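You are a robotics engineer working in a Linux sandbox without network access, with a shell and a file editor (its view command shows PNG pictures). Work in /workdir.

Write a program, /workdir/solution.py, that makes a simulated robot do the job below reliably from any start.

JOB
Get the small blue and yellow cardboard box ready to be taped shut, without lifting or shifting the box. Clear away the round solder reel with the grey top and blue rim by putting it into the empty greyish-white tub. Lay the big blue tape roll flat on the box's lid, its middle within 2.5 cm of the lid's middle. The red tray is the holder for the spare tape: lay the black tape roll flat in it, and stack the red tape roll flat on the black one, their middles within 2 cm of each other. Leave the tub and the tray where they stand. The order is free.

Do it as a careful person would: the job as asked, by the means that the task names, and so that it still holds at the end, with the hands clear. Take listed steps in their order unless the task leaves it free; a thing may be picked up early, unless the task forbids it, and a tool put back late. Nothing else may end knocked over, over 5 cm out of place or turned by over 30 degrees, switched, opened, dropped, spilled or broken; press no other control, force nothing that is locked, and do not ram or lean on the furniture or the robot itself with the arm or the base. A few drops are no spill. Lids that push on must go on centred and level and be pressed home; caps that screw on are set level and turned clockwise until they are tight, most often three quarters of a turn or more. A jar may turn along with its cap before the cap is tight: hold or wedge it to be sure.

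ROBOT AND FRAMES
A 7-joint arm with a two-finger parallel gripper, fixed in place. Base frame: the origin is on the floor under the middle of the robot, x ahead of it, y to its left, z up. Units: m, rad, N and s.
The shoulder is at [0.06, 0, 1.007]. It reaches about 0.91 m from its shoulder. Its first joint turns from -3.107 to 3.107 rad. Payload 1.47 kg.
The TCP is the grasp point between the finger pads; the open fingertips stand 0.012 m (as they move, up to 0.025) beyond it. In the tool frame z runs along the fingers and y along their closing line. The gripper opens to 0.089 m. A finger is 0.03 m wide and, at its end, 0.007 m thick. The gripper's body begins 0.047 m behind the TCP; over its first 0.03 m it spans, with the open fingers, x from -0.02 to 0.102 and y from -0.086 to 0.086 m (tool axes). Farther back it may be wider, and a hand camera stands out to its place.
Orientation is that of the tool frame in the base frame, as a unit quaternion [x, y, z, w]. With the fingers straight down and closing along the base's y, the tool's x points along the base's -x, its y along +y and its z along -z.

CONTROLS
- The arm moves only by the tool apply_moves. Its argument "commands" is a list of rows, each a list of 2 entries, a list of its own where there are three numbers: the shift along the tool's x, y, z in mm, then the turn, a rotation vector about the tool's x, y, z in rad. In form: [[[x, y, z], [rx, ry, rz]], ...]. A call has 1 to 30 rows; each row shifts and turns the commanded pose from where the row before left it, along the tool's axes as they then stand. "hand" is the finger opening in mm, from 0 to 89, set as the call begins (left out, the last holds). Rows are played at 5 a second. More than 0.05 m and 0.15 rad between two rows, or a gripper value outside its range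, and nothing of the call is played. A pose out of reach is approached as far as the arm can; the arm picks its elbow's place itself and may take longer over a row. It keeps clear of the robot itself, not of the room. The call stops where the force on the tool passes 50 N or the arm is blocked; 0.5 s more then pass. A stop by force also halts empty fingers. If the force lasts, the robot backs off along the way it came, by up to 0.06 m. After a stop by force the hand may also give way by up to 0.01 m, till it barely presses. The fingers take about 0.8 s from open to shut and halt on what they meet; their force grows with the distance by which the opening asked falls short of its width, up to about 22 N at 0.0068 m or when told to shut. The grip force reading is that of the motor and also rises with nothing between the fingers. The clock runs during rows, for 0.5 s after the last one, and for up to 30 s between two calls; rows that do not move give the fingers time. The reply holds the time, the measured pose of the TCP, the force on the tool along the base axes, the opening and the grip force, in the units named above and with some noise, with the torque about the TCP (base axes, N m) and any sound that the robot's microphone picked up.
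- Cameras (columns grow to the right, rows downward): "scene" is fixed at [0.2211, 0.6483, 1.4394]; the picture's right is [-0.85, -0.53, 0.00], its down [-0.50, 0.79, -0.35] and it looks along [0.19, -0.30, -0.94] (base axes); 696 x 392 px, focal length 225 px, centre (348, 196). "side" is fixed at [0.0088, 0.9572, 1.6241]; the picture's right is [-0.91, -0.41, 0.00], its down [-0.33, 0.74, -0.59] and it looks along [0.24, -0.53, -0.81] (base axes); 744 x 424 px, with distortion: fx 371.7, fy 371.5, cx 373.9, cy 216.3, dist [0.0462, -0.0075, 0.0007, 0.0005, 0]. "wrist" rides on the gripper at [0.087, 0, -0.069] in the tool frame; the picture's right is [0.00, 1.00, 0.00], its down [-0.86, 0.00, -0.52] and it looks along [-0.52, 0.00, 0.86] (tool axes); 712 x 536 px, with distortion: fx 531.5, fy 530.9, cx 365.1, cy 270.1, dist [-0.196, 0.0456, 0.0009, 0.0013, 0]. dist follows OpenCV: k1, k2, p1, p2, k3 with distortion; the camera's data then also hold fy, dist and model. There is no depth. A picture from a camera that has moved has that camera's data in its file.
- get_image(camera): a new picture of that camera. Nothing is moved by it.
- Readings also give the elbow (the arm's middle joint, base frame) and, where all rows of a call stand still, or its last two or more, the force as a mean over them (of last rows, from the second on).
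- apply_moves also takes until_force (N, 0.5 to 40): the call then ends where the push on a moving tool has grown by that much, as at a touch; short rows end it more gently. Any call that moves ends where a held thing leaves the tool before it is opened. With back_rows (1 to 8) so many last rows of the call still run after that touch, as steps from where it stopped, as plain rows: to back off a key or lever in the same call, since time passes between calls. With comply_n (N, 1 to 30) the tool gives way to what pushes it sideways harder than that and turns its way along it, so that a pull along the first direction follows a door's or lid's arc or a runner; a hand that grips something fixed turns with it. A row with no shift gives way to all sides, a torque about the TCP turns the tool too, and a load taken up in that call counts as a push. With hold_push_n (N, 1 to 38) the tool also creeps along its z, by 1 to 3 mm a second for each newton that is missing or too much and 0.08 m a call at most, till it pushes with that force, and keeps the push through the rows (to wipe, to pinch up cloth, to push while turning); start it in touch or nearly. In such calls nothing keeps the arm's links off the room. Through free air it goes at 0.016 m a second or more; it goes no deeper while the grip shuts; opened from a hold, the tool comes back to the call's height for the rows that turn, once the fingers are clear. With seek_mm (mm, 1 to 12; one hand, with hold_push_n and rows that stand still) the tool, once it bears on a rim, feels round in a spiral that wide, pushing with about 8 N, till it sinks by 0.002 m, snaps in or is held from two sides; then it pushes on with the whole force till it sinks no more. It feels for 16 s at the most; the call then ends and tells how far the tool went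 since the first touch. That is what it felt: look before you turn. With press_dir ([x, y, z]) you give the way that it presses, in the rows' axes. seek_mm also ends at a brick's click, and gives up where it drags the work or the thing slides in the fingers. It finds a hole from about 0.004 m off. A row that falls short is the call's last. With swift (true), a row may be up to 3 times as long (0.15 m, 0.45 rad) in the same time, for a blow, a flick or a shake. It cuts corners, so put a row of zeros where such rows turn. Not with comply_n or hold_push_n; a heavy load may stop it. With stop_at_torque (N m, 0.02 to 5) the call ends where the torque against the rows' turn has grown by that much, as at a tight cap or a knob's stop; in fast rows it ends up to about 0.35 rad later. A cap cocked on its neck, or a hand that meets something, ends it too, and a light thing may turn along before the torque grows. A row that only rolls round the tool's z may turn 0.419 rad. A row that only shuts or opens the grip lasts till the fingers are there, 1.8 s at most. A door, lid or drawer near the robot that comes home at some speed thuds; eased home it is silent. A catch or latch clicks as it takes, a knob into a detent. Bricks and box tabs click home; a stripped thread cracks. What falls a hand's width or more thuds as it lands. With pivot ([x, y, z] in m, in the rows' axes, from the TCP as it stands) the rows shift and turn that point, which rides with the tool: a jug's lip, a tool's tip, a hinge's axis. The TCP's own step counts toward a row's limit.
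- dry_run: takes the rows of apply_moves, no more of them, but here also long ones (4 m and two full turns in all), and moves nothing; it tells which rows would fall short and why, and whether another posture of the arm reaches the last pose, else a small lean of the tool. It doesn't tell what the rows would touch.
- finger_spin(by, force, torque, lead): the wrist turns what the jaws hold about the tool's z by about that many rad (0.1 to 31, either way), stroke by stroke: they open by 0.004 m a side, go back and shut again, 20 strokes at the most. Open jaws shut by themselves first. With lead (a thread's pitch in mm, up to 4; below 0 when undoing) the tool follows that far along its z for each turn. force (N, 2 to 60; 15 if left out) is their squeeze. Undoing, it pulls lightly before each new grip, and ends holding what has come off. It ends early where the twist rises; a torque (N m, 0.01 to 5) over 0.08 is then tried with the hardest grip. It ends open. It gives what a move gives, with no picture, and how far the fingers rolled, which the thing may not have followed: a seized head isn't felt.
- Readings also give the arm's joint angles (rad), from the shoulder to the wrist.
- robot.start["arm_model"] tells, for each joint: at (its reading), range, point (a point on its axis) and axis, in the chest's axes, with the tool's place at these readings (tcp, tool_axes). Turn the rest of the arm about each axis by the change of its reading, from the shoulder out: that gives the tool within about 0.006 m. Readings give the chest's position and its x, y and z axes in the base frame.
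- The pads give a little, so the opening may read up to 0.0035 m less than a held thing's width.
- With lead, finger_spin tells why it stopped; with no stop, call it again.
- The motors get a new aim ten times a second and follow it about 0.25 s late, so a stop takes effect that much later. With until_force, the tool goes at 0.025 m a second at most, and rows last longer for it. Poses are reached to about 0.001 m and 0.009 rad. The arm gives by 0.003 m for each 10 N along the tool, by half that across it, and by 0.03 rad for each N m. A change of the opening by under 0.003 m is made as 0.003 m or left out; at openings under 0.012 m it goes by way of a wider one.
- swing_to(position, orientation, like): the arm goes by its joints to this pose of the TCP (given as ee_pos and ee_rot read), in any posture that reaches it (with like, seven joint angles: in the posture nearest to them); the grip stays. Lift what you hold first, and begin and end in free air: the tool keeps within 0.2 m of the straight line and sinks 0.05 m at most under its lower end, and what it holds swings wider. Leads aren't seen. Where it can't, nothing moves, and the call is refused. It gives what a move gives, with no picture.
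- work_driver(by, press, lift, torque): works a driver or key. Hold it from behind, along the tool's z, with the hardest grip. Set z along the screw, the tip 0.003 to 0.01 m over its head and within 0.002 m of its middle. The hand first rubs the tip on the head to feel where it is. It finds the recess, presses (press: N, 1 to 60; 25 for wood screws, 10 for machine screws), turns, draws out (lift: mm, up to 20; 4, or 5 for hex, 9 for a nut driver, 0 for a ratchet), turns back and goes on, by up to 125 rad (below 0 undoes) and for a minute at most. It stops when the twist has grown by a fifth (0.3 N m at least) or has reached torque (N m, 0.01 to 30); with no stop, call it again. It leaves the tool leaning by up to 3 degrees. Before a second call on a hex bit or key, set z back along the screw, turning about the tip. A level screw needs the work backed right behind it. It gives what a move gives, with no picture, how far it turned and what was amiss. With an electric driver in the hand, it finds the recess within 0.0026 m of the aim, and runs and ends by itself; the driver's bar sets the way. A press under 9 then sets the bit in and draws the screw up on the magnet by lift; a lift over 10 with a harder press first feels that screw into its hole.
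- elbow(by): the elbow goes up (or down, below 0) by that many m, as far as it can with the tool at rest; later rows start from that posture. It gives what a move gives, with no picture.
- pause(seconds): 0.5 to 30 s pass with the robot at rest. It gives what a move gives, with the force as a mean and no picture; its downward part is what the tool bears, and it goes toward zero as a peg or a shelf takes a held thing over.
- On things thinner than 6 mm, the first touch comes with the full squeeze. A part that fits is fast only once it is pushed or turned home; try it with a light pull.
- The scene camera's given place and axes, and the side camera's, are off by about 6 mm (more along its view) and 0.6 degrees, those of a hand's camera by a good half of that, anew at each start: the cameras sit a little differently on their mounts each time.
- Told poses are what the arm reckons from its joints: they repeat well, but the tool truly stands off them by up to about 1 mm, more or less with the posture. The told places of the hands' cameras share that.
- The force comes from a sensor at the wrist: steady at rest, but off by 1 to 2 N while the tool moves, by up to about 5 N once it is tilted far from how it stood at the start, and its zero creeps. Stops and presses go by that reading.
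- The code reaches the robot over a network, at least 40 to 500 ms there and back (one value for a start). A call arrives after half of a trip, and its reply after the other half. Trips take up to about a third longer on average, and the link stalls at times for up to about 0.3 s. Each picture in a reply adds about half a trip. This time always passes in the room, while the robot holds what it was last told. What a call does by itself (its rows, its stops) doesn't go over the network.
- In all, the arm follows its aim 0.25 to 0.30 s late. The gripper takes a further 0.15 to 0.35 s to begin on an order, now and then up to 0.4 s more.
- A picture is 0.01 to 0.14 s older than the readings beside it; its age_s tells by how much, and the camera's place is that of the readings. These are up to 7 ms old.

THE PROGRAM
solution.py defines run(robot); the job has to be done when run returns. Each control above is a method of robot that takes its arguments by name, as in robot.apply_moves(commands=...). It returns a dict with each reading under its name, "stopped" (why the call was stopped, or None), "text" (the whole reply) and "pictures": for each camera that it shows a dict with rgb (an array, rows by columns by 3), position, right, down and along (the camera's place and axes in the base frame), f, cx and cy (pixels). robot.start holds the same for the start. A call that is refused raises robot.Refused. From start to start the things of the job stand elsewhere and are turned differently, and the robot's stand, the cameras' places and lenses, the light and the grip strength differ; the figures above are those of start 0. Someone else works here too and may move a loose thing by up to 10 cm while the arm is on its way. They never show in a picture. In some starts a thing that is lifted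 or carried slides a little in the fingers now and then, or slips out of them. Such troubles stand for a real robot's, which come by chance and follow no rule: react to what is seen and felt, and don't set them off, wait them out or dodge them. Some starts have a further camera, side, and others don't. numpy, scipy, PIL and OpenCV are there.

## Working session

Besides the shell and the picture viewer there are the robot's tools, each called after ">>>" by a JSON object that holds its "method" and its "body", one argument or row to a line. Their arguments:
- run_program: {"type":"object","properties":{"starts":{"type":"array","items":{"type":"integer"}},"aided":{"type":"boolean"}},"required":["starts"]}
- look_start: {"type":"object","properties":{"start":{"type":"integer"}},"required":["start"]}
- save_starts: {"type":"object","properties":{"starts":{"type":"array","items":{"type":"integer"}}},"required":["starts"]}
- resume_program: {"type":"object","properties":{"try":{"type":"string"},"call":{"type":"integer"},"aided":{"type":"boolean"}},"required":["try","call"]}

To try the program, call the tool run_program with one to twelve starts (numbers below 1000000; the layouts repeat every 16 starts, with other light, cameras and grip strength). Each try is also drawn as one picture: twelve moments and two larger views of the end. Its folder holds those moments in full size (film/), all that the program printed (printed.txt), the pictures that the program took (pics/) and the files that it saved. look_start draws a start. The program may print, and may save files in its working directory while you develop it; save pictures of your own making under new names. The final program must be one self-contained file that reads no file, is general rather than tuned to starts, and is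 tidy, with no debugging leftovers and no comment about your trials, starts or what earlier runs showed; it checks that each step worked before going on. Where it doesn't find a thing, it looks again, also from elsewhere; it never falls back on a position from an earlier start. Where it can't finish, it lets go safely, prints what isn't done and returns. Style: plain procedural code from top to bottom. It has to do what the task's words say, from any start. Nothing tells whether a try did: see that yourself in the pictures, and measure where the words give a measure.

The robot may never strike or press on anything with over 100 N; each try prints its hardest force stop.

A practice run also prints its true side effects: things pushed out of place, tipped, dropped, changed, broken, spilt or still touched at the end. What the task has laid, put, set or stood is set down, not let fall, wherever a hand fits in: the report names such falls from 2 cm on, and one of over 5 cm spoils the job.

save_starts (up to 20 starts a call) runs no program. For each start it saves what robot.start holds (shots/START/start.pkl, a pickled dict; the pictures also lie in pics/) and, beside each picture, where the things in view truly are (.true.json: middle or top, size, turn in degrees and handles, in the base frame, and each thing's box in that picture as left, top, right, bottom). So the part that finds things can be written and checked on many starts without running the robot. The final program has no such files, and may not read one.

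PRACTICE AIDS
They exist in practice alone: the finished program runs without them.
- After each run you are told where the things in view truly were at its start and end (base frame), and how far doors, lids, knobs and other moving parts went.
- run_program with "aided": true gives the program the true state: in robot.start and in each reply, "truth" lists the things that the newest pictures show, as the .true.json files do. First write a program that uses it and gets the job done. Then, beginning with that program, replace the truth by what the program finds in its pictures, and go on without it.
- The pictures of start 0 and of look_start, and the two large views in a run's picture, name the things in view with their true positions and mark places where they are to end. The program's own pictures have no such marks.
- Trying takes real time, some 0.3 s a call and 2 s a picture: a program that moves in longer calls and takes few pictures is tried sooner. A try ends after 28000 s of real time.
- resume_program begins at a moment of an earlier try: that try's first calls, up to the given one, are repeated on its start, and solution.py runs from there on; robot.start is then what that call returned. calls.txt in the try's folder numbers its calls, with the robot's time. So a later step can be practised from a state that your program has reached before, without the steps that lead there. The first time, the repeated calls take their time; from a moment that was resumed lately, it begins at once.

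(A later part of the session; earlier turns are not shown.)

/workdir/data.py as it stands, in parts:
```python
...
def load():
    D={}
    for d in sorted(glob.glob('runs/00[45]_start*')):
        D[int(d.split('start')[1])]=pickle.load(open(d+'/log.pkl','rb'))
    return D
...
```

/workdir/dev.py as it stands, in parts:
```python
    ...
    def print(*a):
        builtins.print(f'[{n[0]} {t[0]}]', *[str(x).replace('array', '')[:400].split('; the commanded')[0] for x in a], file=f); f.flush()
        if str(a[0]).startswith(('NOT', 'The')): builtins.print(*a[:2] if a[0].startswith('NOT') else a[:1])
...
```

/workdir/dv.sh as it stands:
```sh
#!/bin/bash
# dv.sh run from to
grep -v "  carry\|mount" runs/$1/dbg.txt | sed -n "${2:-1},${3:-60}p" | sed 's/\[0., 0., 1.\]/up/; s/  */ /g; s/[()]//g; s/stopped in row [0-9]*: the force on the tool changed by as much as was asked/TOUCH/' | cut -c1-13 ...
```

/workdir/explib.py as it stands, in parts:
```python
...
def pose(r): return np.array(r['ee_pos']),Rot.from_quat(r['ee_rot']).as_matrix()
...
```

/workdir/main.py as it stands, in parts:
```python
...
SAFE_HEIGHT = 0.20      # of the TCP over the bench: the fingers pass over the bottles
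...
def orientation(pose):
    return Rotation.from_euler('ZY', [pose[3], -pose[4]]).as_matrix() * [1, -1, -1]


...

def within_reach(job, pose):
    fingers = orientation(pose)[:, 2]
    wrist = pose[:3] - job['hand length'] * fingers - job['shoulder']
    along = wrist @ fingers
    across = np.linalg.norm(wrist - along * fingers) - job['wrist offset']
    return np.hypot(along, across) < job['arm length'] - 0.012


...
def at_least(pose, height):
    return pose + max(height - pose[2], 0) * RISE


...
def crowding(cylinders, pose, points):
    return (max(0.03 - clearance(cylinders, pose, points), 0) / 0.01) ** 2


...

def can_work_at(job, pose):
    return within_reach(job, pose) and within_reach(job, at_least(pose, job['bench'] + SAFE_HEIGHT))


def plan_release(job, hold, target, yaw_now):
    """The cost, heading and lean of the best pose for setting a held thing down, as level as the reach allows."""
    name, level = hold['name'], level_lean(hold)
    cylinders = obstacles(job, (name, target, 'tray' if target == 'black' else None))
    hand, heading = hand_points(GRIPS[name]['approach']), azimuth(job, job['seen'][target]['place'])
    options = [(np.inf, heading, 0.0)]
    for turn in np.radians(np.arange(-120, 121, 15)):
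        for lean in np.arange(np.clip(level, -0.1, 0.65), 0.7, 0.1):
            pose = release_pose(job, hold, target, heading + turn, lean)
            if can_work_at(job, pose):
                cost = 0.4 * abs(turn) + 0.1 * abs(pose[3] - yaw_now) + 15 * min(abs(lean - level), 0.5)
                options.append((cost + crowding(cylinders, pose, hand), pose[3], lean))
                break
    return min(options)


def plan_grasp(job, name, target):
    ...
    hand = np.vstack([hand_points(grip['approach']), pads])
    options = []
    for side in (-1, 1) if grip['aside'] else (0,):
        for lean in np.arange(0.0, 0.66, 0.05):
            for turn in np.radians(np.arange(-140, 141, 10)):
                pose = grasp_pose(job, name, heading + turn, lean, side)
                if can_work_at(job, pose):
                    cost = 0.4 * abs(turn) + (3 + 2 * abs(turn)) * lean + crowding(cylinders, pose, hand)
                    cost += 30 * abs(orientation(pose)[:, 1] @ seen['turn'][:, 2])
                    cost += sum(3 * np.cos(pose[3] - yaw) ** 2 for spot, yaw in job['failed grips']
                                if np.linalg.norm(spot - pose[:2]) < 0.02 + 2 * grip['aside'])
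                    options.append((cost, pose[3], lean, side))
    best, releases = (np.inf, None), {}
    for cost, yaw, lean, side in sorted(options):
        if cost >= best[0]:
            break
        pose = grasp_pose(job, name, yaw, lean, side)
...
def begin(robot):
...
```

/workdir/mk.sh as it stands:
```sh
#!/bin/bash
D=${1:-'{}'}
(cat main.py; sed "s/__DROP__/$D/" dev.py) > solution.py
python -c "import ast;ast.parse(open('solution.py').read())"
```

View /workdir/runs/014_start59/film.png

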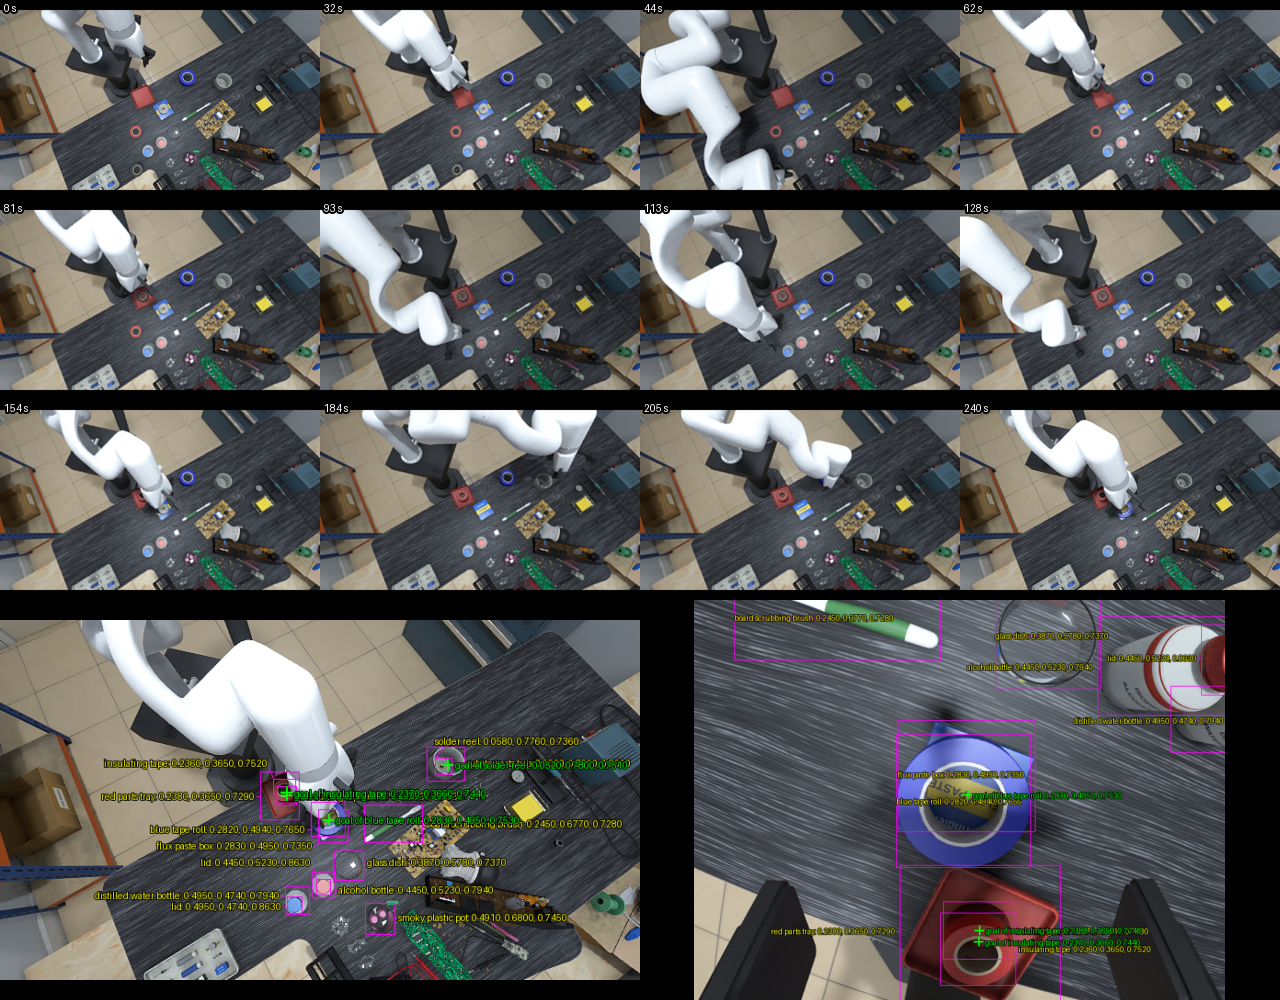

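```bash
cd /workdir && ./dv.sh 014_start56 1 80; grep "!!" runs/014_start56/dbg.txt; sed -n 24,36p runs/014_start56/joints.txt; sed -n 29,33p runs/014_start56/calls.txt | cut -c1-400
```

```text
[12 33.0] sight tray: 'tray', [0.3711, 0.2419, 0.7376], up, 1.0, 1.0
[12 33.0] plan black: [1.08 0.65 0. ] clear 0.019
[17 39.6] sight black: 'blac', [0.4772, 0.375 , 0.7387], up, 1.0, 1.0
[20 44.0] sight black: 'blac', [0.4772, 0.375 , 0.7386], up, 1.0, 1.0
[25 52.2] hold black: [ 0.0046 -0.0001 0.0158] [ 0.6 -0.01 -0.8 ] 1.0, 1.0 0.0604
[25 52.2] sight tray: 'tray', [0.3711, 0.2419, 0.7363], up, 1.0, 0.71
[28 59.4] lowered [0.1 0.2 0.1] [-0.3, 0.1, 1.0] 0.0604 TOUCH
[31 64.9] !! None [0.1, 0.1, 0.5] 0.0704 ["out of reach, approached as far as the arm can: row 5 row 5: the arm would meet the rob
[32 66.5] posture [3.058, 0.77, -2.194, 2.855, 1.426, 0.45, -0.995] [3.058, 0.77, -2.194, 2.855, 1.426, 0.45, -0.995]
[34 68.5] sight black: 'blac', [0.371 , 0.2415, 0.7433], up, 1.0, 1.0
[34 68.5] plan red: [0.3 0. 0. ] clear 0.046
[39 75.0] sight red: 'red', [0.4879, 0.1332, 0.7387], up, 0.99, 1.0
[42 79.3] sight red: 'red', [0.4878, 0.1334, 0.7389], up, 0.97, 1.0
[47 86.7] hold red: [0. 0.0001 0.0108] [-0. 0.01 -1. ] 0.95, 0.89 0.0612
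[47 86.7] sight black: 'blac', [0.3709, 0.2415, 0.743 ], up, 1.0, 0.56
[50 92.8] lowered [-0.8 -0.6 -0.2] [-0.3, 0.0, 0.5] 0.0612 TOUCH
[54 99.1] posture [1.765, -0.403, -1.038, 2.381, -0.408, 1.012, 0.326] [1.765, -0.403, -1.038, 2.381, -0.408, 1.012, 0.326]
[56 100.6] sight red: 'red', [0.3704, 0.2401, 0.7618], up, 0.92, 1.0
[56 100.6] plan reel: [0.97 0. 0. ] clear 0.024
[61 106.8] sight reel: 'reel', [0.3529, 0.4233, 0.7741], up, 0.94, 1.0
[64 110.8] sight reel: 'reel', [0.353 , 0.4235, 0.7741], up, 0.89, 1.0
[69 119.1] hold reel: [-0.0004 0. 0.0144] [ 0.01 -0. -1. ] 0.93, 0.8 0.056
[69 119.1] sight tub: 'tub', [0.1412, 0.6355, 0.7803], up, 0.96, 0.68
[72 125.4] lowered [-0.3 -0.3 -0.3] [-0.2, -0.4, -0.6] 0.056 None
[76 131.3] posture [1.88, 0.733, -0.668, 1.279, 0.445, 1.269, -0.232] [1.88, 0.733, -0.668, 1.279, 0.445, 1.269, -0.232]
[78 133.0] sight reel: 'reel', [0.1374, 0.6365, 0.747 ], [-0.06, 0.04, 1. ], 0.8, 1.0
[78 133.0] plan blue: [ 1.31 0. -1. ] clear 0.062
[83 146.3] sight blue: 'blue', [0.1963, 0.5121, 0.7503], up, 0.99, 0.91
[86 151.1] sight blue: None
[88 159.4] grip failed True 1 0.0452 None
[91 163.8] posture [2.035, 0.372, -0.887, 1.859, 0.325, 1.066, -0.293] [2.035, 0.372, -0.887, 1.859, 0.325, 1.066, -0.293]
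[93 165.3] sight blue: 'blue', [0.1308, 0.5223, 0.75 ], up, 1.0, 1.0
[93 165.3] plan blue: [1.44 0. 1. ] clear 0.033
[98 172.3] sight blue: 'blue', [0.1306, 0.5223, 0.7506], up, 1.0, 0.9
[101 176.8] sight blue: 'blue', [0.1307, 0.5231, 0.7504], up, 0.95, 0.65
[106 184.3] hold blue: [0.0007 0.0349 0.0061] [ 0.02 0. -1. ] 0.93, 0.58 0.0232
[106 184.3] sight box: 'box', [0.3528, 0.4231, 0.7491], up, 1.0, 0.48
[109 190.7] lowered [0.4 0.2 0.5] [-0.2, -0.1, -0.6] 0.0232 TOUCH
[113 197.0] posture [1.861, 0.3, -0.902, 1.937, 0.274, 1.026, -0.126] [1.861, 0.3, -0.902, 1.937, 0.274, 1.026, -0.126]
[115 198.6] sight blue: 'blue', [0.353 , 0.4222, 0.7802], up, 0.93, 1.0
[117 201.0] sight red: 'red', [0.3703, 0.2403, 0.7618], up, 0.91, 1.0
[119 205.2] sight reel: 'reel', [0.1377, 0.6365, 0.7465], [-0.06, 0.04, 1. ], 0.82, 1.0
[121 208.5] sight blue: 'blue', [0.3529, 0.4226, 0.7803], up, 0.93, 1.0
[123 210.7] posture [1.857, -0.038, -0.887, 2.189, -0.042, 0.677, 0.028] [1.857, -0.038, -0.887, 2.189, -0.042, 0.677, 0.028]
[123 210.7] Done: black tape into the tray
[123 210.7] Done: red tape onto the black tape
[123 210.7] Done: solder reel into the tub
[123 210.7] Done: blue roll onto the box
[31 64.9] !! None [0.1, 0.1, 0.5] 0.0704 ["out of reach, approached as far as the arm can: row 5 (row 5: the arm would meet the robot's body; s"]
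24 [2.74, 0.48, -1.75, 2.88, 2.49, 0.33, -2.0] [0.32, 0.2, 0.79, 0.67, 0.65]
25 [] 
26 [2.39, 0.44, -1.48, 2.7, 2.45, 0.31, -2.01] [0.36, 0.23, 0.79, 0.66, 0.65]
27 [2.17, 0.55, -1.24, 2.7, 2.56, 0.44, -2.04] [0.36, 0.23, 0.76, 0.66, 0.64]
28 [2.16, 0.59, -1.22, 2.7, 2.58, 0.47, -2.04] [0.36, 0.23, 0.75, 0.66, 0.65]
29 [2.16, 0.59, -1.22, 2.7, 2.58, 0.47, -2.04] [0.36, 0.23, 0.75, 0.66, 0.65]
30 [2.37, 0.43, -1.47, 2.7, 2.46, 0.31, -2.04] [0.36, 0.23, 0.79, 0.66, 0.65]
31 [3.06, 0.77, -2.2, 2.86, 1.42, 0.45, -0.99] [0.36, 0.23, 0.92, 0.66, 0.65]
32 [3.06, 0.77, -2.19, 2.86, 1.43, 0.45, -1.0] [0.36, 0.23, 0.92, 0.66, 0.65]
33 [2.89, 0.62, -2.22, 2.64, 0.8, 0.7, -0.58] [0.37, 0.24, 0.92, 0.66, 0.34]
34 [] 
35 [2.89, 0.63, -2.22, 2.64, 0.8, 0.7, -0.58] [0.37, 0.24, 0.92, 0.66, 0.35]
36 [2.17, 0.02, -1.87, 2.19, 0.03, 0.96, -0.03] [0.49, 0.13, 0.92, 0.3, -0.01]
29 61.1 s apply_moves
30 63.0 s apply_moves
31 64.9 s apply_moves
32 66.5 s apply_moves
33 68.5 s apply_moves
```

```bash
cd /workdir && cat > tmp/st.py <<'E'
import sys,glob,ast,re,pickle
sys.path.insert(0,'.')
import numpy as np, main as M
class R: start=pickle.load(open('shots/4/start.pkl','rb'))
job=M.begin(R)
def stretch(pose):
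    fingers = M.orientation(pose)[:, 2]
    wrist = pose[:3] - job['hand length'] * fingers - job['shoulder']
    along = wrist @ fingers
    across = np.linalg.norm(wrist - along * fingers) - job['wrist offset']
    return np.hypot(along, across)
print(job['arm length'],job['hand length'],job['wrist offset'])
for f in sorted(glob.glob('runs/01[4-9]*/joints.txt')):
    rows=[]
    for l in open(f):
        m=re.findall(r'\[.*?\]',l)
        if len(m)==2 and len(m[0])>4:
            j,p=[np.array(ast.literal_eval(x)) for x in m]; rows.append((stretch(p),*j,*p))
    rows=np.array(rows); i=rows[:,0].argmin()
    print(f,rows[i].round(2).tolist(), 'j1',rows[:,1].min(),rows[:,1].max(),'j5',rows[:,5].min(),rows[:,5].max(), 'j7',rows[:,7].min(),rows[:,7].max())
E
python tmp/st.py; for r in runs/*_start40 runs/*_start24; do echo $r; grep "plan" $r/dbg.txt; done
```

```text
0.6487950199002805 0.24679803000000014 0.07603462186352805
runs/014_start53/joints.txt [0.39, 1.34, 0.05, -0.63, 2.25, 0.05, 0.55, -0.04, 0.45, 0.34, 0.92, 0.72, 0.3] j1 0.76 1.74 j5 -0.61 0.61 j7 -2.44 0.14
runs/014_start54/joints.txt [0.41, 0.52, 0.44, -0.21, 2.19, 0.18, 0.52, -0.13, 0.52, 0.14, 0.74, 0.3, 0.0] j1 0.44 1.29 j5 -0.19 0.18 j7 -2.05 0.15
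runs/014_start55/joints.txt [0.23, 1.22, -0.07, -0.57, 2.83, -0.25, 0.12, 0.17, 0.34, 0.23, 0.79, 0.71, 0.25] j1 0.77 1.81 j5 -0.41 0.66 j7 -1.58 0.3
runs/014_start56/joints.txt [0.14, 2.74, 0.48, -1.75, 2.88, 2.49, 0.33, -2.0, 0.32, 0.2, 0.79, 0.67, 0.65] j1 0.75 3.06 j5 -0.69 2.58 j7 -2.43 0.51
runs/014_start57/joints.txt [0.41, 1.02, 0.44, -0.29, 2.2, 0.25, 0.53, -0.18, 0.42, 0.32, 0.75, 0.73, 0.0] j1 0.52 1.58 j5 -0.09 0.36 j7 -1.6 0.4
runs/014_start58/joints.txt [0.41, 1.27, -0.43, 0.04, 2.16, 0.02, 1.41, -1.84, 0.15, 0.34, 1.07, 3.14, 0.0] j1 0.48 1.4 j5 -0.2 0.15 j7 -1.84 0.75
runs/014_start59/joints.txt [0.29, 0.92, -0.34, 0.22, 2.62, 0.13, 0.56, -0.09, 0.24, 0.37, 0.92, 1.12, 0.3] j1 0.43 1.4 j5 -0.48 0.22 j7 -1.92 0.59
runs/014_start60/joints.txt [0.33, 1.45, -0.24, -0.7, 2.47, -0.28, 0.56, 0.21, 0.39, 0.31, 0.92, 0.74, 0.3] j1 0.66 1.79 j5 -0.61 0.67 j7 -2.37 0.28
runs/007_start40
[12 30.0]   plan black: [0.21 0.6  0.  ] clear 0.017
[25 47.1]   plan black: [0.7  0.35 0.  ] clear 0.03
[47 76.0]   plan red: [0.3 0.  0. ] clear 0.048
[69 106.1]   plan reel: [0.97 0.   0.  ] clear 0.025
[91 135.5]   plan blue: [ 1.31  0.   -1.  ] clear 0.063
runs/005_start24grep: runs/005_start24/dbg.txt: No such file or directory
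```

```bash
cd /workdir && python - <<'E'
s=open('main.py').read()
s=s.replace('''def within_reach(job, pose):
    fingers = orientation(pose)[:, 2]
    wrist = pose[:3] - job['hand length'] * fingers - job['shoulder']
    along = wrist @ fingers
    across = np.linalg.norm(wrist - along * fingers) - job['wrist offset']
    return np.hypot(along, across) < job['arm length'] - 0.012
''','''def stretch(job, pose):
    """How far a pose puts the wrist from the shoulder."""
    fingers = orientation(pose)[:, 2]
    wrist = pose[:3] - job['hand length'] * fingers - job['shoulder']
    along = wrist @ fingers
    return np.hypot(along, np.linalg.norm(wrist - along * fingers) - job['wrist offset'])


def within_reach(job, pose):
    return stretch(job, pose) < job['arm length'] - 0.012
''')
s=s.replace('''def can_work_at(job, pose):
    return within_reach(job, pose) and within_reach(job, at_least(pose, job['bench'] + SAFE_HEIGHT))
''','''def can_work_at(job, pose):
    return within_reach(job, pose) and within_reach(job, at_least(pose, job['bench'] + SAFE_HEIGHT))


def cramping(job, pose):
    """A cost for poses that fold the wrist up close to the robot's body."""
    return 20 * max(0.30 - stretch(job, at_least(pose, job['bench'] + SAFE_HEIGHT)), 0)
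''')
s=s.replace('''                options.append((cost + crowding(cylinders, pose, hand), pose[3], lean))''','''                options.append((cost + crowding(cylinders, pose, hand) + cramping(job, pose), pose[3], lean))''')
s=s.replace('''                    cost += 30 * abs(orientation(pose)[:, 1] @ seen['turn'][:, 2])''','''                    cost += 30 * abs(orientation(pose)[:, 1] @ seen['turn'][:, 2]) + cramping(job, pose)''')
open('main.py','w').write(s)
E
./mk.sh
```

```text
(no output)
```

>>> {"method": "run_program", "body": {
  "starts": [72,71,61,62,63,64]
}}

```text
start 72: the program ran to its end; ended at 222 s after 139 calls; force stops 0; side effects: none; picture: runs/015_start72/film.png
truly, at the start (base frame, m): solder reel middle [0.354, 0.424, 0.762], turned 135.0 degrees; white parts tub middle [0.141, 0.636, 0.75], turned -135.0 degrees; blue tape roll middle [0.197, 0.513, 0.735], turned 129.0 degrees; flux paste box middle [0.354, 0.424, 0.735], turned 135.0 degrees; insulating tape middle [0.477, 0.375, 0.729], turned 20.0 degrees; red parts tray top [0.371, 0.243, 0.724], turned -112.0 degrees; insulating tape middle [0.489, 0.134, 0.729], turned 56.0 degrees; lid middle [0.566, 0.403, 0.863], turned -45.0 degrees; red parts tray middle [0.371, 0.243, 0.729], turned -112.0 degrees; lid middle [0.516, 0.453, 0.863], turned -45.0 degrees; distilled water bottle middle [0.566, 0.403, 0.794], turned -45.0 degrees; alcohol bottle middle [0.516, 0.453, 0.794], turned -45.0 degrees
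truly, at the end (base frame, m): solder reel middle [0.138, 0.637, 0.736], turned 160.0 degrees; white parts tub middle [0.14, 0.637, 0.75], turned -135.0 degrees; blue tape roll middle [0.353, 0.424, 0.765], turned 111.0 degrees; flux paste box middle [0.353, 0.425, 0.735], turned 135.0 degrees; insulating tape middle [0.371, 0.242, 0.733], turned -35.0 degrees; red parts tray top [0.371, 0.243, 0.724], turned -112.0 degrees; insulating tape middle [0.371, 0.242, 0.752], turned 81.0 degrees; lid middle [0.516, 0.453, 0.863], turned -45.0 degrees; lid middle [0.566, 0.403, 0.863], turned -45.0 degrees; alcohol bottle middle [0.516, 0.453, 0.794], turned -45.0 degrees; glass dish middle [0.458, 0.507, 0.737], turned 135.0 degrees; distilled water bottle middle [0.566, 0.403, 0.794], turned -45.0 degrees; board scrubbing brush middle [0.316, 0.606, 0.728], turned 135.0 degrees; red parts tray middle [0.371, 0.243, 0.729], turned -112.0 degrees; scorched short fuse middle [0.351, 0.644, 0.725], turned 143.0 degrees; smoky plastic pot middle [0.562, 0.609, 0.745], turned 135.0 degrees
truly, parts that move: wire clip jaw turns from 0 (shut) to 26 (open) degrees: -0 at the start, -0 to -0 on the way, -0 at the end
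The black tape slipped out of the fingers.

start 71: the program ran to its end; ended at 190 s after 108 calls; force stops 0; side effects: none; picture: runs/015_start71/film.png
truly, at the start (base frame, m): solder reel middle [0.318, 0.46, 0.762], turned 135.0 degrees; white parts tub middle [0.078, 0.611, 0.75], turned 127.0 degrees; blue tape roll middle [0.153, 0.508, 0.735], turned 158.0 degrees; flux paste box middle [0.318, 0.46, 0.735], turned 135.0 degrees; insulating tape middle [0.561, 0.345, 0.729], turned 80.0 degrees; red parts tray top [0.362, 0.256, 0.724], turned 64.0 degrees; insulating tape middle [0.458, 0.153, 0.729], turned 5.0 degrees
truly, at the end (base frame, m): solder reel middle [0.077, 0.612, 0.736], turned 164.0 degrees; white parts tub middle [0.077, 0.611, 0.75], turned 127.0 degrees; blue tape roll middle [0.318, 0.46, 0.765], turned 138.0 degrees; flux paste box middle [0.318, 0.46, 0.735], turned 135.0 degrees; insulating tape middle [0.362, 0.257, 0.733], turned 55.0 degrees; red parts tray top [0.362, 0.256, 0.724], turned 64.0 degrees; insulating tape middle [0.362, 0.258, 0.752], turned 31.0 degrees; lid middle [0.481, 0.488, 0.863], turned -45.0 degrees; lid middle [0.53, 0.438, 0.863], turned -45.0 degrees; alcohol bottle middle [0.481, 0.488, 0.794], turned -45.0 degrees; glass dish middle [0.422, 0.542, 0.737], turned 135.0 degrees; distilled water bottle middle [0.53, 0.438, 0.794], turned -45.0 degrees; board scrubbing brush middle [0.281, 0.641, 0.728], turned 135.0 degrees; red parts tray middle [0.362, 0.256, 0.729], turned 64.0 degrees; scorched short fuse middle [0.316, 0.68, 0.725], turned 143.0 degrees; smoky plastic pot middle [0.527, 0.644, 0.745], turned 135.0 degrees
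truly, parts that move: wire clip jaw turns from 0 (shut) to 26 (open) degrees: -0 at the start, -0 to -0 on the way, -0 at the end

start 61: the program ran to its end; ended at 163 s after 109 calls; force stops 0; side effects: none; picture: runs/015_start61/film.png
truly, at the start (base frame, m): solder reel middle [0.354, 0.566, 0.762], turned 135.0 degrees; white parts tub middle [0.041, 0.766, 0.75], turned -114.0 degrees; blue tape roll middle [0.228, 0.518, 0.735], turned -75.0 degrees; flux paste box middle [0.354, 0.566, 0.735], turned 135.0 degrees; insulating tape middle [0.636, 0.481, 0.729], turned 178.0 degrees; red parts tray top [0.4, 0.383, 0.724], turned 2.0 degrees; insulating tape middle [0.543, 0.334, 0.729], turned 21.0 degrees; red parts tray middle [0.4, 0.383, 0.729], turned 2.0 degrees; lid middle [0.566, 0.544, 0.863], turned -45.0 degrees; lid middle [0.516, 0.594, 0.863], turned -45.0 degrees; distilled water bottle middle [0.566, 0.544, 0.794], turned -45.0 degrees; alcohol bottle middle [0.516, 0.594, 0.794], turned -45.0 degrees; disc thermostat middle [0.728, 0.368, 0.729], turned 135.0 degrees; new short pink fuse middle [0.746, 0.385, 0.727], turned 135.0 degrees; grey AA cell middle [0.767, 0.317, 0.731], turned 135.0 degrees; glass dish middle [0.458, 0.648, 0.737], turned 135.0 degrees
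truly, at the end (base frame, m): solder reel middle [0.039, 0.766, 0.736], turned 165.0 degrees; white parts tub middle [0.041, 0.766, 0.75], turned -114.0 degrees; blue tape roll middle [0.353, 0.565, 0.765], turned -87.0 degrees; flux paste box middle [0.353, 0.566, 0.735], turned 135.0 degrees; insulating tape middle [0.4, 0.383, 0.733], turned 147.0 degrees; red parts tray top [0.4, 0.383, 0.724], turned 2.0 degrees; insulating tape middle [0.399, 0.384, 0.752], turned 35.0 degrees; lid middle [0.516, 0.594, 0.863], turned -45.0 degrees; lid middle [0.566, 0.544, 0.863], turned -45.0 degrees; alcohol bottle middle [0.516, 0.594, 0.794], turned -45.0 degrees; glass dish middle [0.458, 0.648, 0.737], turned 135.0 degrees; distilled water bottle middle [0.566, 0.544, 0.794], turned -45.0 degrees; board scrubbing brush middle [0.316, 0.747, 0.728], turned 135.0 degrees; red parts tray middle [0.4, 0.383, 0.729], turned 2.0 degrees; smoky plastic pot middle [0.562, 0.75, 0.745], turned 135.0 degrees; transistor packet middle [0.608, 0.665, 0.728], turned 135.0 degrees
truly, parts that move: wire clip jaw turns from 0 (shut) to 26 (open) degrees: -0 at the start, -0 to -0 on the way, -0 at the end

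start 62: the program ran to its end; ended at 180 s after 109 calls; force stops 0; side effects: none; picture: runs/015_start62/film.png
truly, at the start (base frame, m): solder reel middle [0.354, 0.495, 0.762], turned 135.0 degrees; white parts tub middle [0.044, 0.723, 0.75], turned -171.0 degrees; blue tape roll middle [0.205, 0.467, 0.735], turned -42.0 degrees; flux paste box middle [0.354, 0.495, 0.735], turned 135.0 degrees; insulating tape middle [0.618, 0.375, 0.729], turned 52.0 degrees; red parts tray top [0.395, 0.351, 0.724], turned -132.0 degrees; insulating tape middle [0.552, 0.229, 0.729], turned 34.0 degrees; lid middle [0.566, 0.474, 0.863], turned -45.0 degrees; lid middle [0.516, 0.523, 0.863], turned -45.0 degrees; red parts tray middle [0.395, 0.351, 0.729], turned -132.0 degrees; distilled water bottle middle [0.566, 0.474, 0.794], turned -45.0 degrees; alcohol bottle middle [0.516, 0.523, 0.794], turned -45.0 degrees; disc thermostat middle [0.728, 0.297, 0.729], turned 135.0 degrees; glass dish middle [0.458, 0.578, 0.737], turned 135.0 degrees; new short pink fuse middle [0.746, 0.315, 0.727], turned 135.0 degrees; grey AA cell middle [0.767, 0.247, 0.731], turned 135.0 degrees
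truly, at the end (base frame, m): solder reel middle [0.049, 0.722, 0.736], turned 169.0 degrees; white parts tub middle [0.042, 0.722, 0.75], turned -172.0 degrees; blue tape roll middle [0.354, 0.494, 0.765], turned -54.0 degrees; flux paste box middle [0.354, 0.495, 0.735], turned 135.0 degrees; insulating tape middle [0.395, 0.35, 0.733], turned 25.0 degrees; red parts tray top [0.395, 0.351, 0.724], turned -132.0 degrees; insulating tape middle [0.396, 0.349, 0.752], turned 56.0 degrees; lid middle [0.516, 0.523, 0.863], turned -45.0 degrees; lid middle [0.566, 0.474, 0.863], turned -45.0 degrees; alcohol bottle middle [0.516, 0.523, 0.794], turned -45.0 degrees; glass dish middle [0.458, 0.578, 0.737], turned 135.0 degrees; distilled water bottle middle [0.566, 0.474, 0.794], turned -45.0 degrees; red parts tray middle [0.395, 0.351, 0.729], turned -132.0 degrees; board scrubbing brush middle [0.316, 0.677, 0.728], turned 135.0 degrees; smoky plastic pot middle [0.562, 0.68, 0.745], turned 135.0 degrees; transistor packet middle [0.608, 0.594, 0.728], turned 135.0 degrees
truly, parts that move: temperature dial turns from -120 (shut) to 120 (open) degrees: -120 at the start, -120 to -120 on the way, -120 at the end

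start 63: the program ran to its end; ended at 191 s after 117 calls; force stops 0; side effects: none; picture: runs/015_start63/film.png
truly, at the start (base frame, m): solder reel middle [0.424, 0.495, 0.762], turned 135.0 degrees; white parts tub middle [0.21, 0.711, 0.75], turned 107.0 degrees; blue tape roll middle [0.241, 0.524, 0.735], turned 153.0 degrees; flux paste box middle [0.424, 0.495, 0.735], turned 135.0 degrees; insulating tape middle [0.713, 0.422, 0.729], turned 144.0 degrees; red parts tray top [0.479, 0.356, 0.724], turned 36.0 degrees; insulating tape middle [0.655, 0.066, 0.729], turned 156.0 degrees; red parts tray middle [0.479, 0.356, 0.729], turned 36.0 degrees; lid middle [0.587, 0.523, 0.863], turned -45.0 degrees; lid middle [0.636, 0.474, 0.863], turned -45.0 degrees; alcohol bottle middle [0.587, 0.523, 0.794], turned -45.0 degrees
truly, at the end (base frame, m): solder reel middle [0.21, 0.712, 0.736], turned 156.0 degrees; white parts tub middle [0.21, 0.71, 0.75], turned 107.0 degrees; blue tape roll middle [0.425, 0.495, 0.765], turned 134.0 degrees; flux paste box middle [0.424, 0.495, 0.735], turned 135.0 degrees; insulating tape middle [0.479, 0.357, 0.733], turned 102.0 degrees; red parts tray top [0.479, 0.356, 0.724], turned 36.0 degrees; insulating tape middle [0.48, 0.358, 0.752], turned -169.0 degrees; lid middle [0.587, 0.523, 0.863], turned -45.0 degrees; lid middle [0.636, 0.474, 0.863], turned -45.0 degrees; alcohol bottle middle [0.587, 0.523, 0.794], turned -45.0 degrees; glass dish middle [0.528, 0.578, 0.737], turned 135.0 degrees; distilled water bottle middle [0.636, 0.474, 0.794], turned -45.0 degrees; red parts tray middle [0.479, 0.356, 0.729], turned 36.0 degrees; board scrubbing brush middle [0.387, 0.677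, 0.728], turned 135.0 degrees; scorched short fuse middle [0.422, 0.715, 0.725], turned 143.0 degrees; smoky plastic pot middle [0.633, 0.68, 0.745], turned 135.0 degrees
truly, parts that move: wire clip jaw turns from 0 (shut) to 26 (open) degrees: -0 at the start, -0 to -0 on the way, -0 at the end

start 64: the program ran to its end; ended at 166 s after 107 calls; force stops 0; side effects: none; picture: runs/015_start64/film.png
truly, at the start (base frame, m): solder reel middle [0.424, 0.495, 0.762], turned 135.0 degrees; white parts tub middle [0.169, 0.8, 0.75], turned 77.0 degrees; blue tape roll middle [0.207, 0.52, 0.735], turned 48.0 degrees; flux paste box middle [0.424, 0.495, 0.735], turned 135.0 degrees; insulating tape middle [0.609, 0.118, 0.729], turned 82.0 degrees; red parts tray top [0.494, 0.316, 0.724], turned 102.0 degrees; insulating tape middle [0.701, 0.176, 0.729], turned 105.0 degrees; red parts tray middle [0.494, 0.316, 0.729], turned 102.0 degrees
truly, at the end (base frame, m): solder reel middle [0.165, 0.802, 0.736], turned 160.0 degrees; white parts tub middle [0.167, 0.801, 0.75], turned 76.0 degrees; blue tape roll middle [0.424, 0.495, 0.765], turned 28.0 degrees; flux paste box middle [0.424, 0.495, 0.735], turned 135.0 degrees; insulating tape middle [0.494, 0.316, 0.733], turned 107.0 degrees; red parts tray top [0.494, 0.316, 0.724], turned 102.0 degrees; insulating tape middle [0.493, 0.316, 0.752], turned 126.0 degrees; lid middle [0.587, 0.523, 0.863], turned -45.0 degrees; lid middle [0.636, 0.474, 0.863], turned -45.0 degrees; alcohol bottle middle [0.587, 0.523, 0.794], turned -45.0 degrees; glass dish middle [0.528, 0.578, 0.737], turned 135.0 degrees; distilled water bottle middle [0.636, 0.474, 0.794], turned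 -45.0 degrees; board scrubbing brush middle [0.387, 0.677, 0.728], turned 135.0 degrees; red parts tray middle [0.494, 0.316, 0.729], turned 102.0 degrees; scorched short fuse middle [0.422, 0.715, 0.725], turned 143.0 degrees; smoky plastic pot middle [0.633, 0.68, 0.745], turned 135.0 degrees
truly, parts that move: wire clip jaw turns from 0 (shut) to 26 (open) degrees: -0 at the start, -0 to -0 on the way, -0 at the end
```

```bash
cd /workdir && python tmp/st.py | tail -6; ./dv.sh 015_start72 1 32; for s in 71 61 62 63 64; do echo "== $s"; grep -h "slipped\|failed\|!!\|NOT\|Trace" runs/015_start$s/dbg.txt | cut -c1-190; done
```

```text
runs/015_start61/joints.txt [0.33, 0.81, 0.21, 0.04, 2.48, -0.04, 0.15, 0.03, 0.37, 0.36, 0.79, 0.84, 0.3] j1 0.33 1.47 j5 -0.28 0.13 j7 -2.45 0.15
runs/015_start62/joints.txt [0.36, 0.67, -0.06, 0.13, 2.35, 0.0, 0.56, -0.01, 0.4, 0.35, 0.92, 0.81, 0.3] j1 0.32 1.45 j5 -0.35 0.14 j7 -2.52 0.17
runs/015_start63/joints.txt [0.31, 0.32, 0.35, 0.57, 2.48, 0.88, -0.3, -0.83, 0.44, 0.32, 0.79, 0.71, 0.55] j1 0.21 1.83 j5 -0.27 1.03 j7 -2.16 0.16
runs/015_start64/joints.txt [0.36, 0.98, -0.52, -0.0, 2.38, -0.0, 1.28, -2.17, 0.24, 0.27, 1.02, 3.14, 0.0] j1 0.25 1.29 j5 -0.37 0.14 j7 -2.17 0.27
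runs/015_start71/joints.txt [0.28, 1.34, 0.0, -0.63, 2.68, -0.02, 0.36, 0.02, 0.35, 0.24, 0.79, 0.7, 0.1] j1 0.89 1.78 j5 -0.39 0.49 j7 -1.52 0.3
runs/015_start72/joints.txt [0.28, 1.37, -0.48, -0.72, 2.62, -0.53, 0.65, 0.4, 0.37, 0.24, 0.92, 0.66, 0.3] j1 0.7 1.96 j5 -0.63 2.02 j7 -2.44 0.47
[12 33.3] sight tray: 'tray', [0.3709, 0.2417, 0.7376], up, 1.0, 1.0
[12 33.3] plan black: [1.08 0.65 0. ] clear 0.019
[17 39.9] sight black: 'blac', [0.477 , 0.375 , 0.7381], up, 1.0, 1.0
[20 44.0] sight black: None
[22 49.5] grip failed True 1 0.08 None
[25 53.9] posture [1.23, 0.08, -0.494, 2.3, 1.025, 0.278, -1.264] [1.23, 0.08, -0.494, 2.3, 1.025, 0.278, -1.264]
[27 55.8] sight black: 'blac', [0.4376, 0.3328, 0.7389], up, 1.0, 1.0
[27 55.8] plan black: [1.42 0.15 0. ] clear 0.025
[32 62.9] sight black: 'blac', [0.4372, 0.3324, 0.7384], up, 1.0, 1.0
[35 67.2] sight black: 'blac', [0.4371, 0.3324, 0.7385], up, 1.0, 1.0
[39 72.5] !! stopped in row 1: the held thing left the tool; the commande [0.2, 0.0, -0.1] 0.0348 []
[39 72.5] The black tape slipped out of the fingers.
[39 72.5] at [0.436 0.328 0.79 1.415 0.153] 0.0348
[41 76.2] posture [1.335, 0.093, -0.668, 2.128, 0.22, 0.84, -0.881] [1.335, 0.093, -0.668, 2.128, 0.22, 0.84, -0.881]
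[43 78.7] sight black: 'blac', [0.4328, 0.3365, 0.7384], up, 1.0, 1.0
[43 78.7] plan black: [1.43 0. 0. ] clear 0.024
[48 86.2] sight black: 'blac', [0.4325, 0.336 , 0.7385], up, 1.0, 1.0
[51 90.5] sight black: 'blac', [0.4325, 0.3358, 0.7383], up, 1.0, 1.0
[56 97.9] hold black: [-0.0006 -0.0001 0.0067] [ 0. 0. -1.] 0.99, 1.0 0.0605
[56 97.9] sight tray: 'tray', [0.3707, 0.242 , 0.7366], up, 1.0, 0.61
[59 104.2] lowered [ 0.1 -0. 0.2] [0.3, 0.1, 0.0] 0.0605 TOUCH
[63 110.6] posture [1.545, -0.288, -0.846, 2.379, -0.257, 0.974, 0.206] [1.545, -0.288, -0.846, 2.379, -0.257, 0.974, 0.206]
[65 112.2] sight black: 'blac', [0.371 , 0.2413, 0.7426], up, 1.0, 1.0
[65 112.2] plan red: [0.3 0. 0. ] clear 0.049
[70 118.5] sight red: 'red', [0.4877, 0.133 , 0.7382], up, 0.99, 1.0
[73 122.9] sight red: 'red', [0.4873, 0.133 , 0.7381], up, 0.97, 1.0
[78 130.0] hold red: [-0.0004 -0.0001 0.0067] [ 0. -0. -1.] 0.95, 0.88 0.0605
[78 130.0] sight black: 'blac', [0.3701, 0.2414, 0.7427], up, 1.0, 0.6
[81 136.4] lowered [ 0.2 -0.4 -0.2] [0.4, 0.1, 0.5] 0.0605 TOUCH
[85 142.8] posture [1.635, -0.339, -0.927, 2.388, -0.325, 0.983, 0.271] [1.635, -0.339, -0.927, 2.388, -0.325, 0.983, 0.271]
[87 144.3] sight red: 'red', [0.3713, 0.2408, 0.7614], up, 0.9, 1.0
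[87 144.3] plan reel: [0.96 0. 0. ] clear 0.023
== 71
== 61
== 62
== 63
== 64
```

```bash
cd /workdir && ./mk.sh "{'black':(0.02,0.14),'red':(0.02,0.14),'reel':(0.025,0.2),'blue':(0.02,0.12)}"
```

```text
(no output)
```

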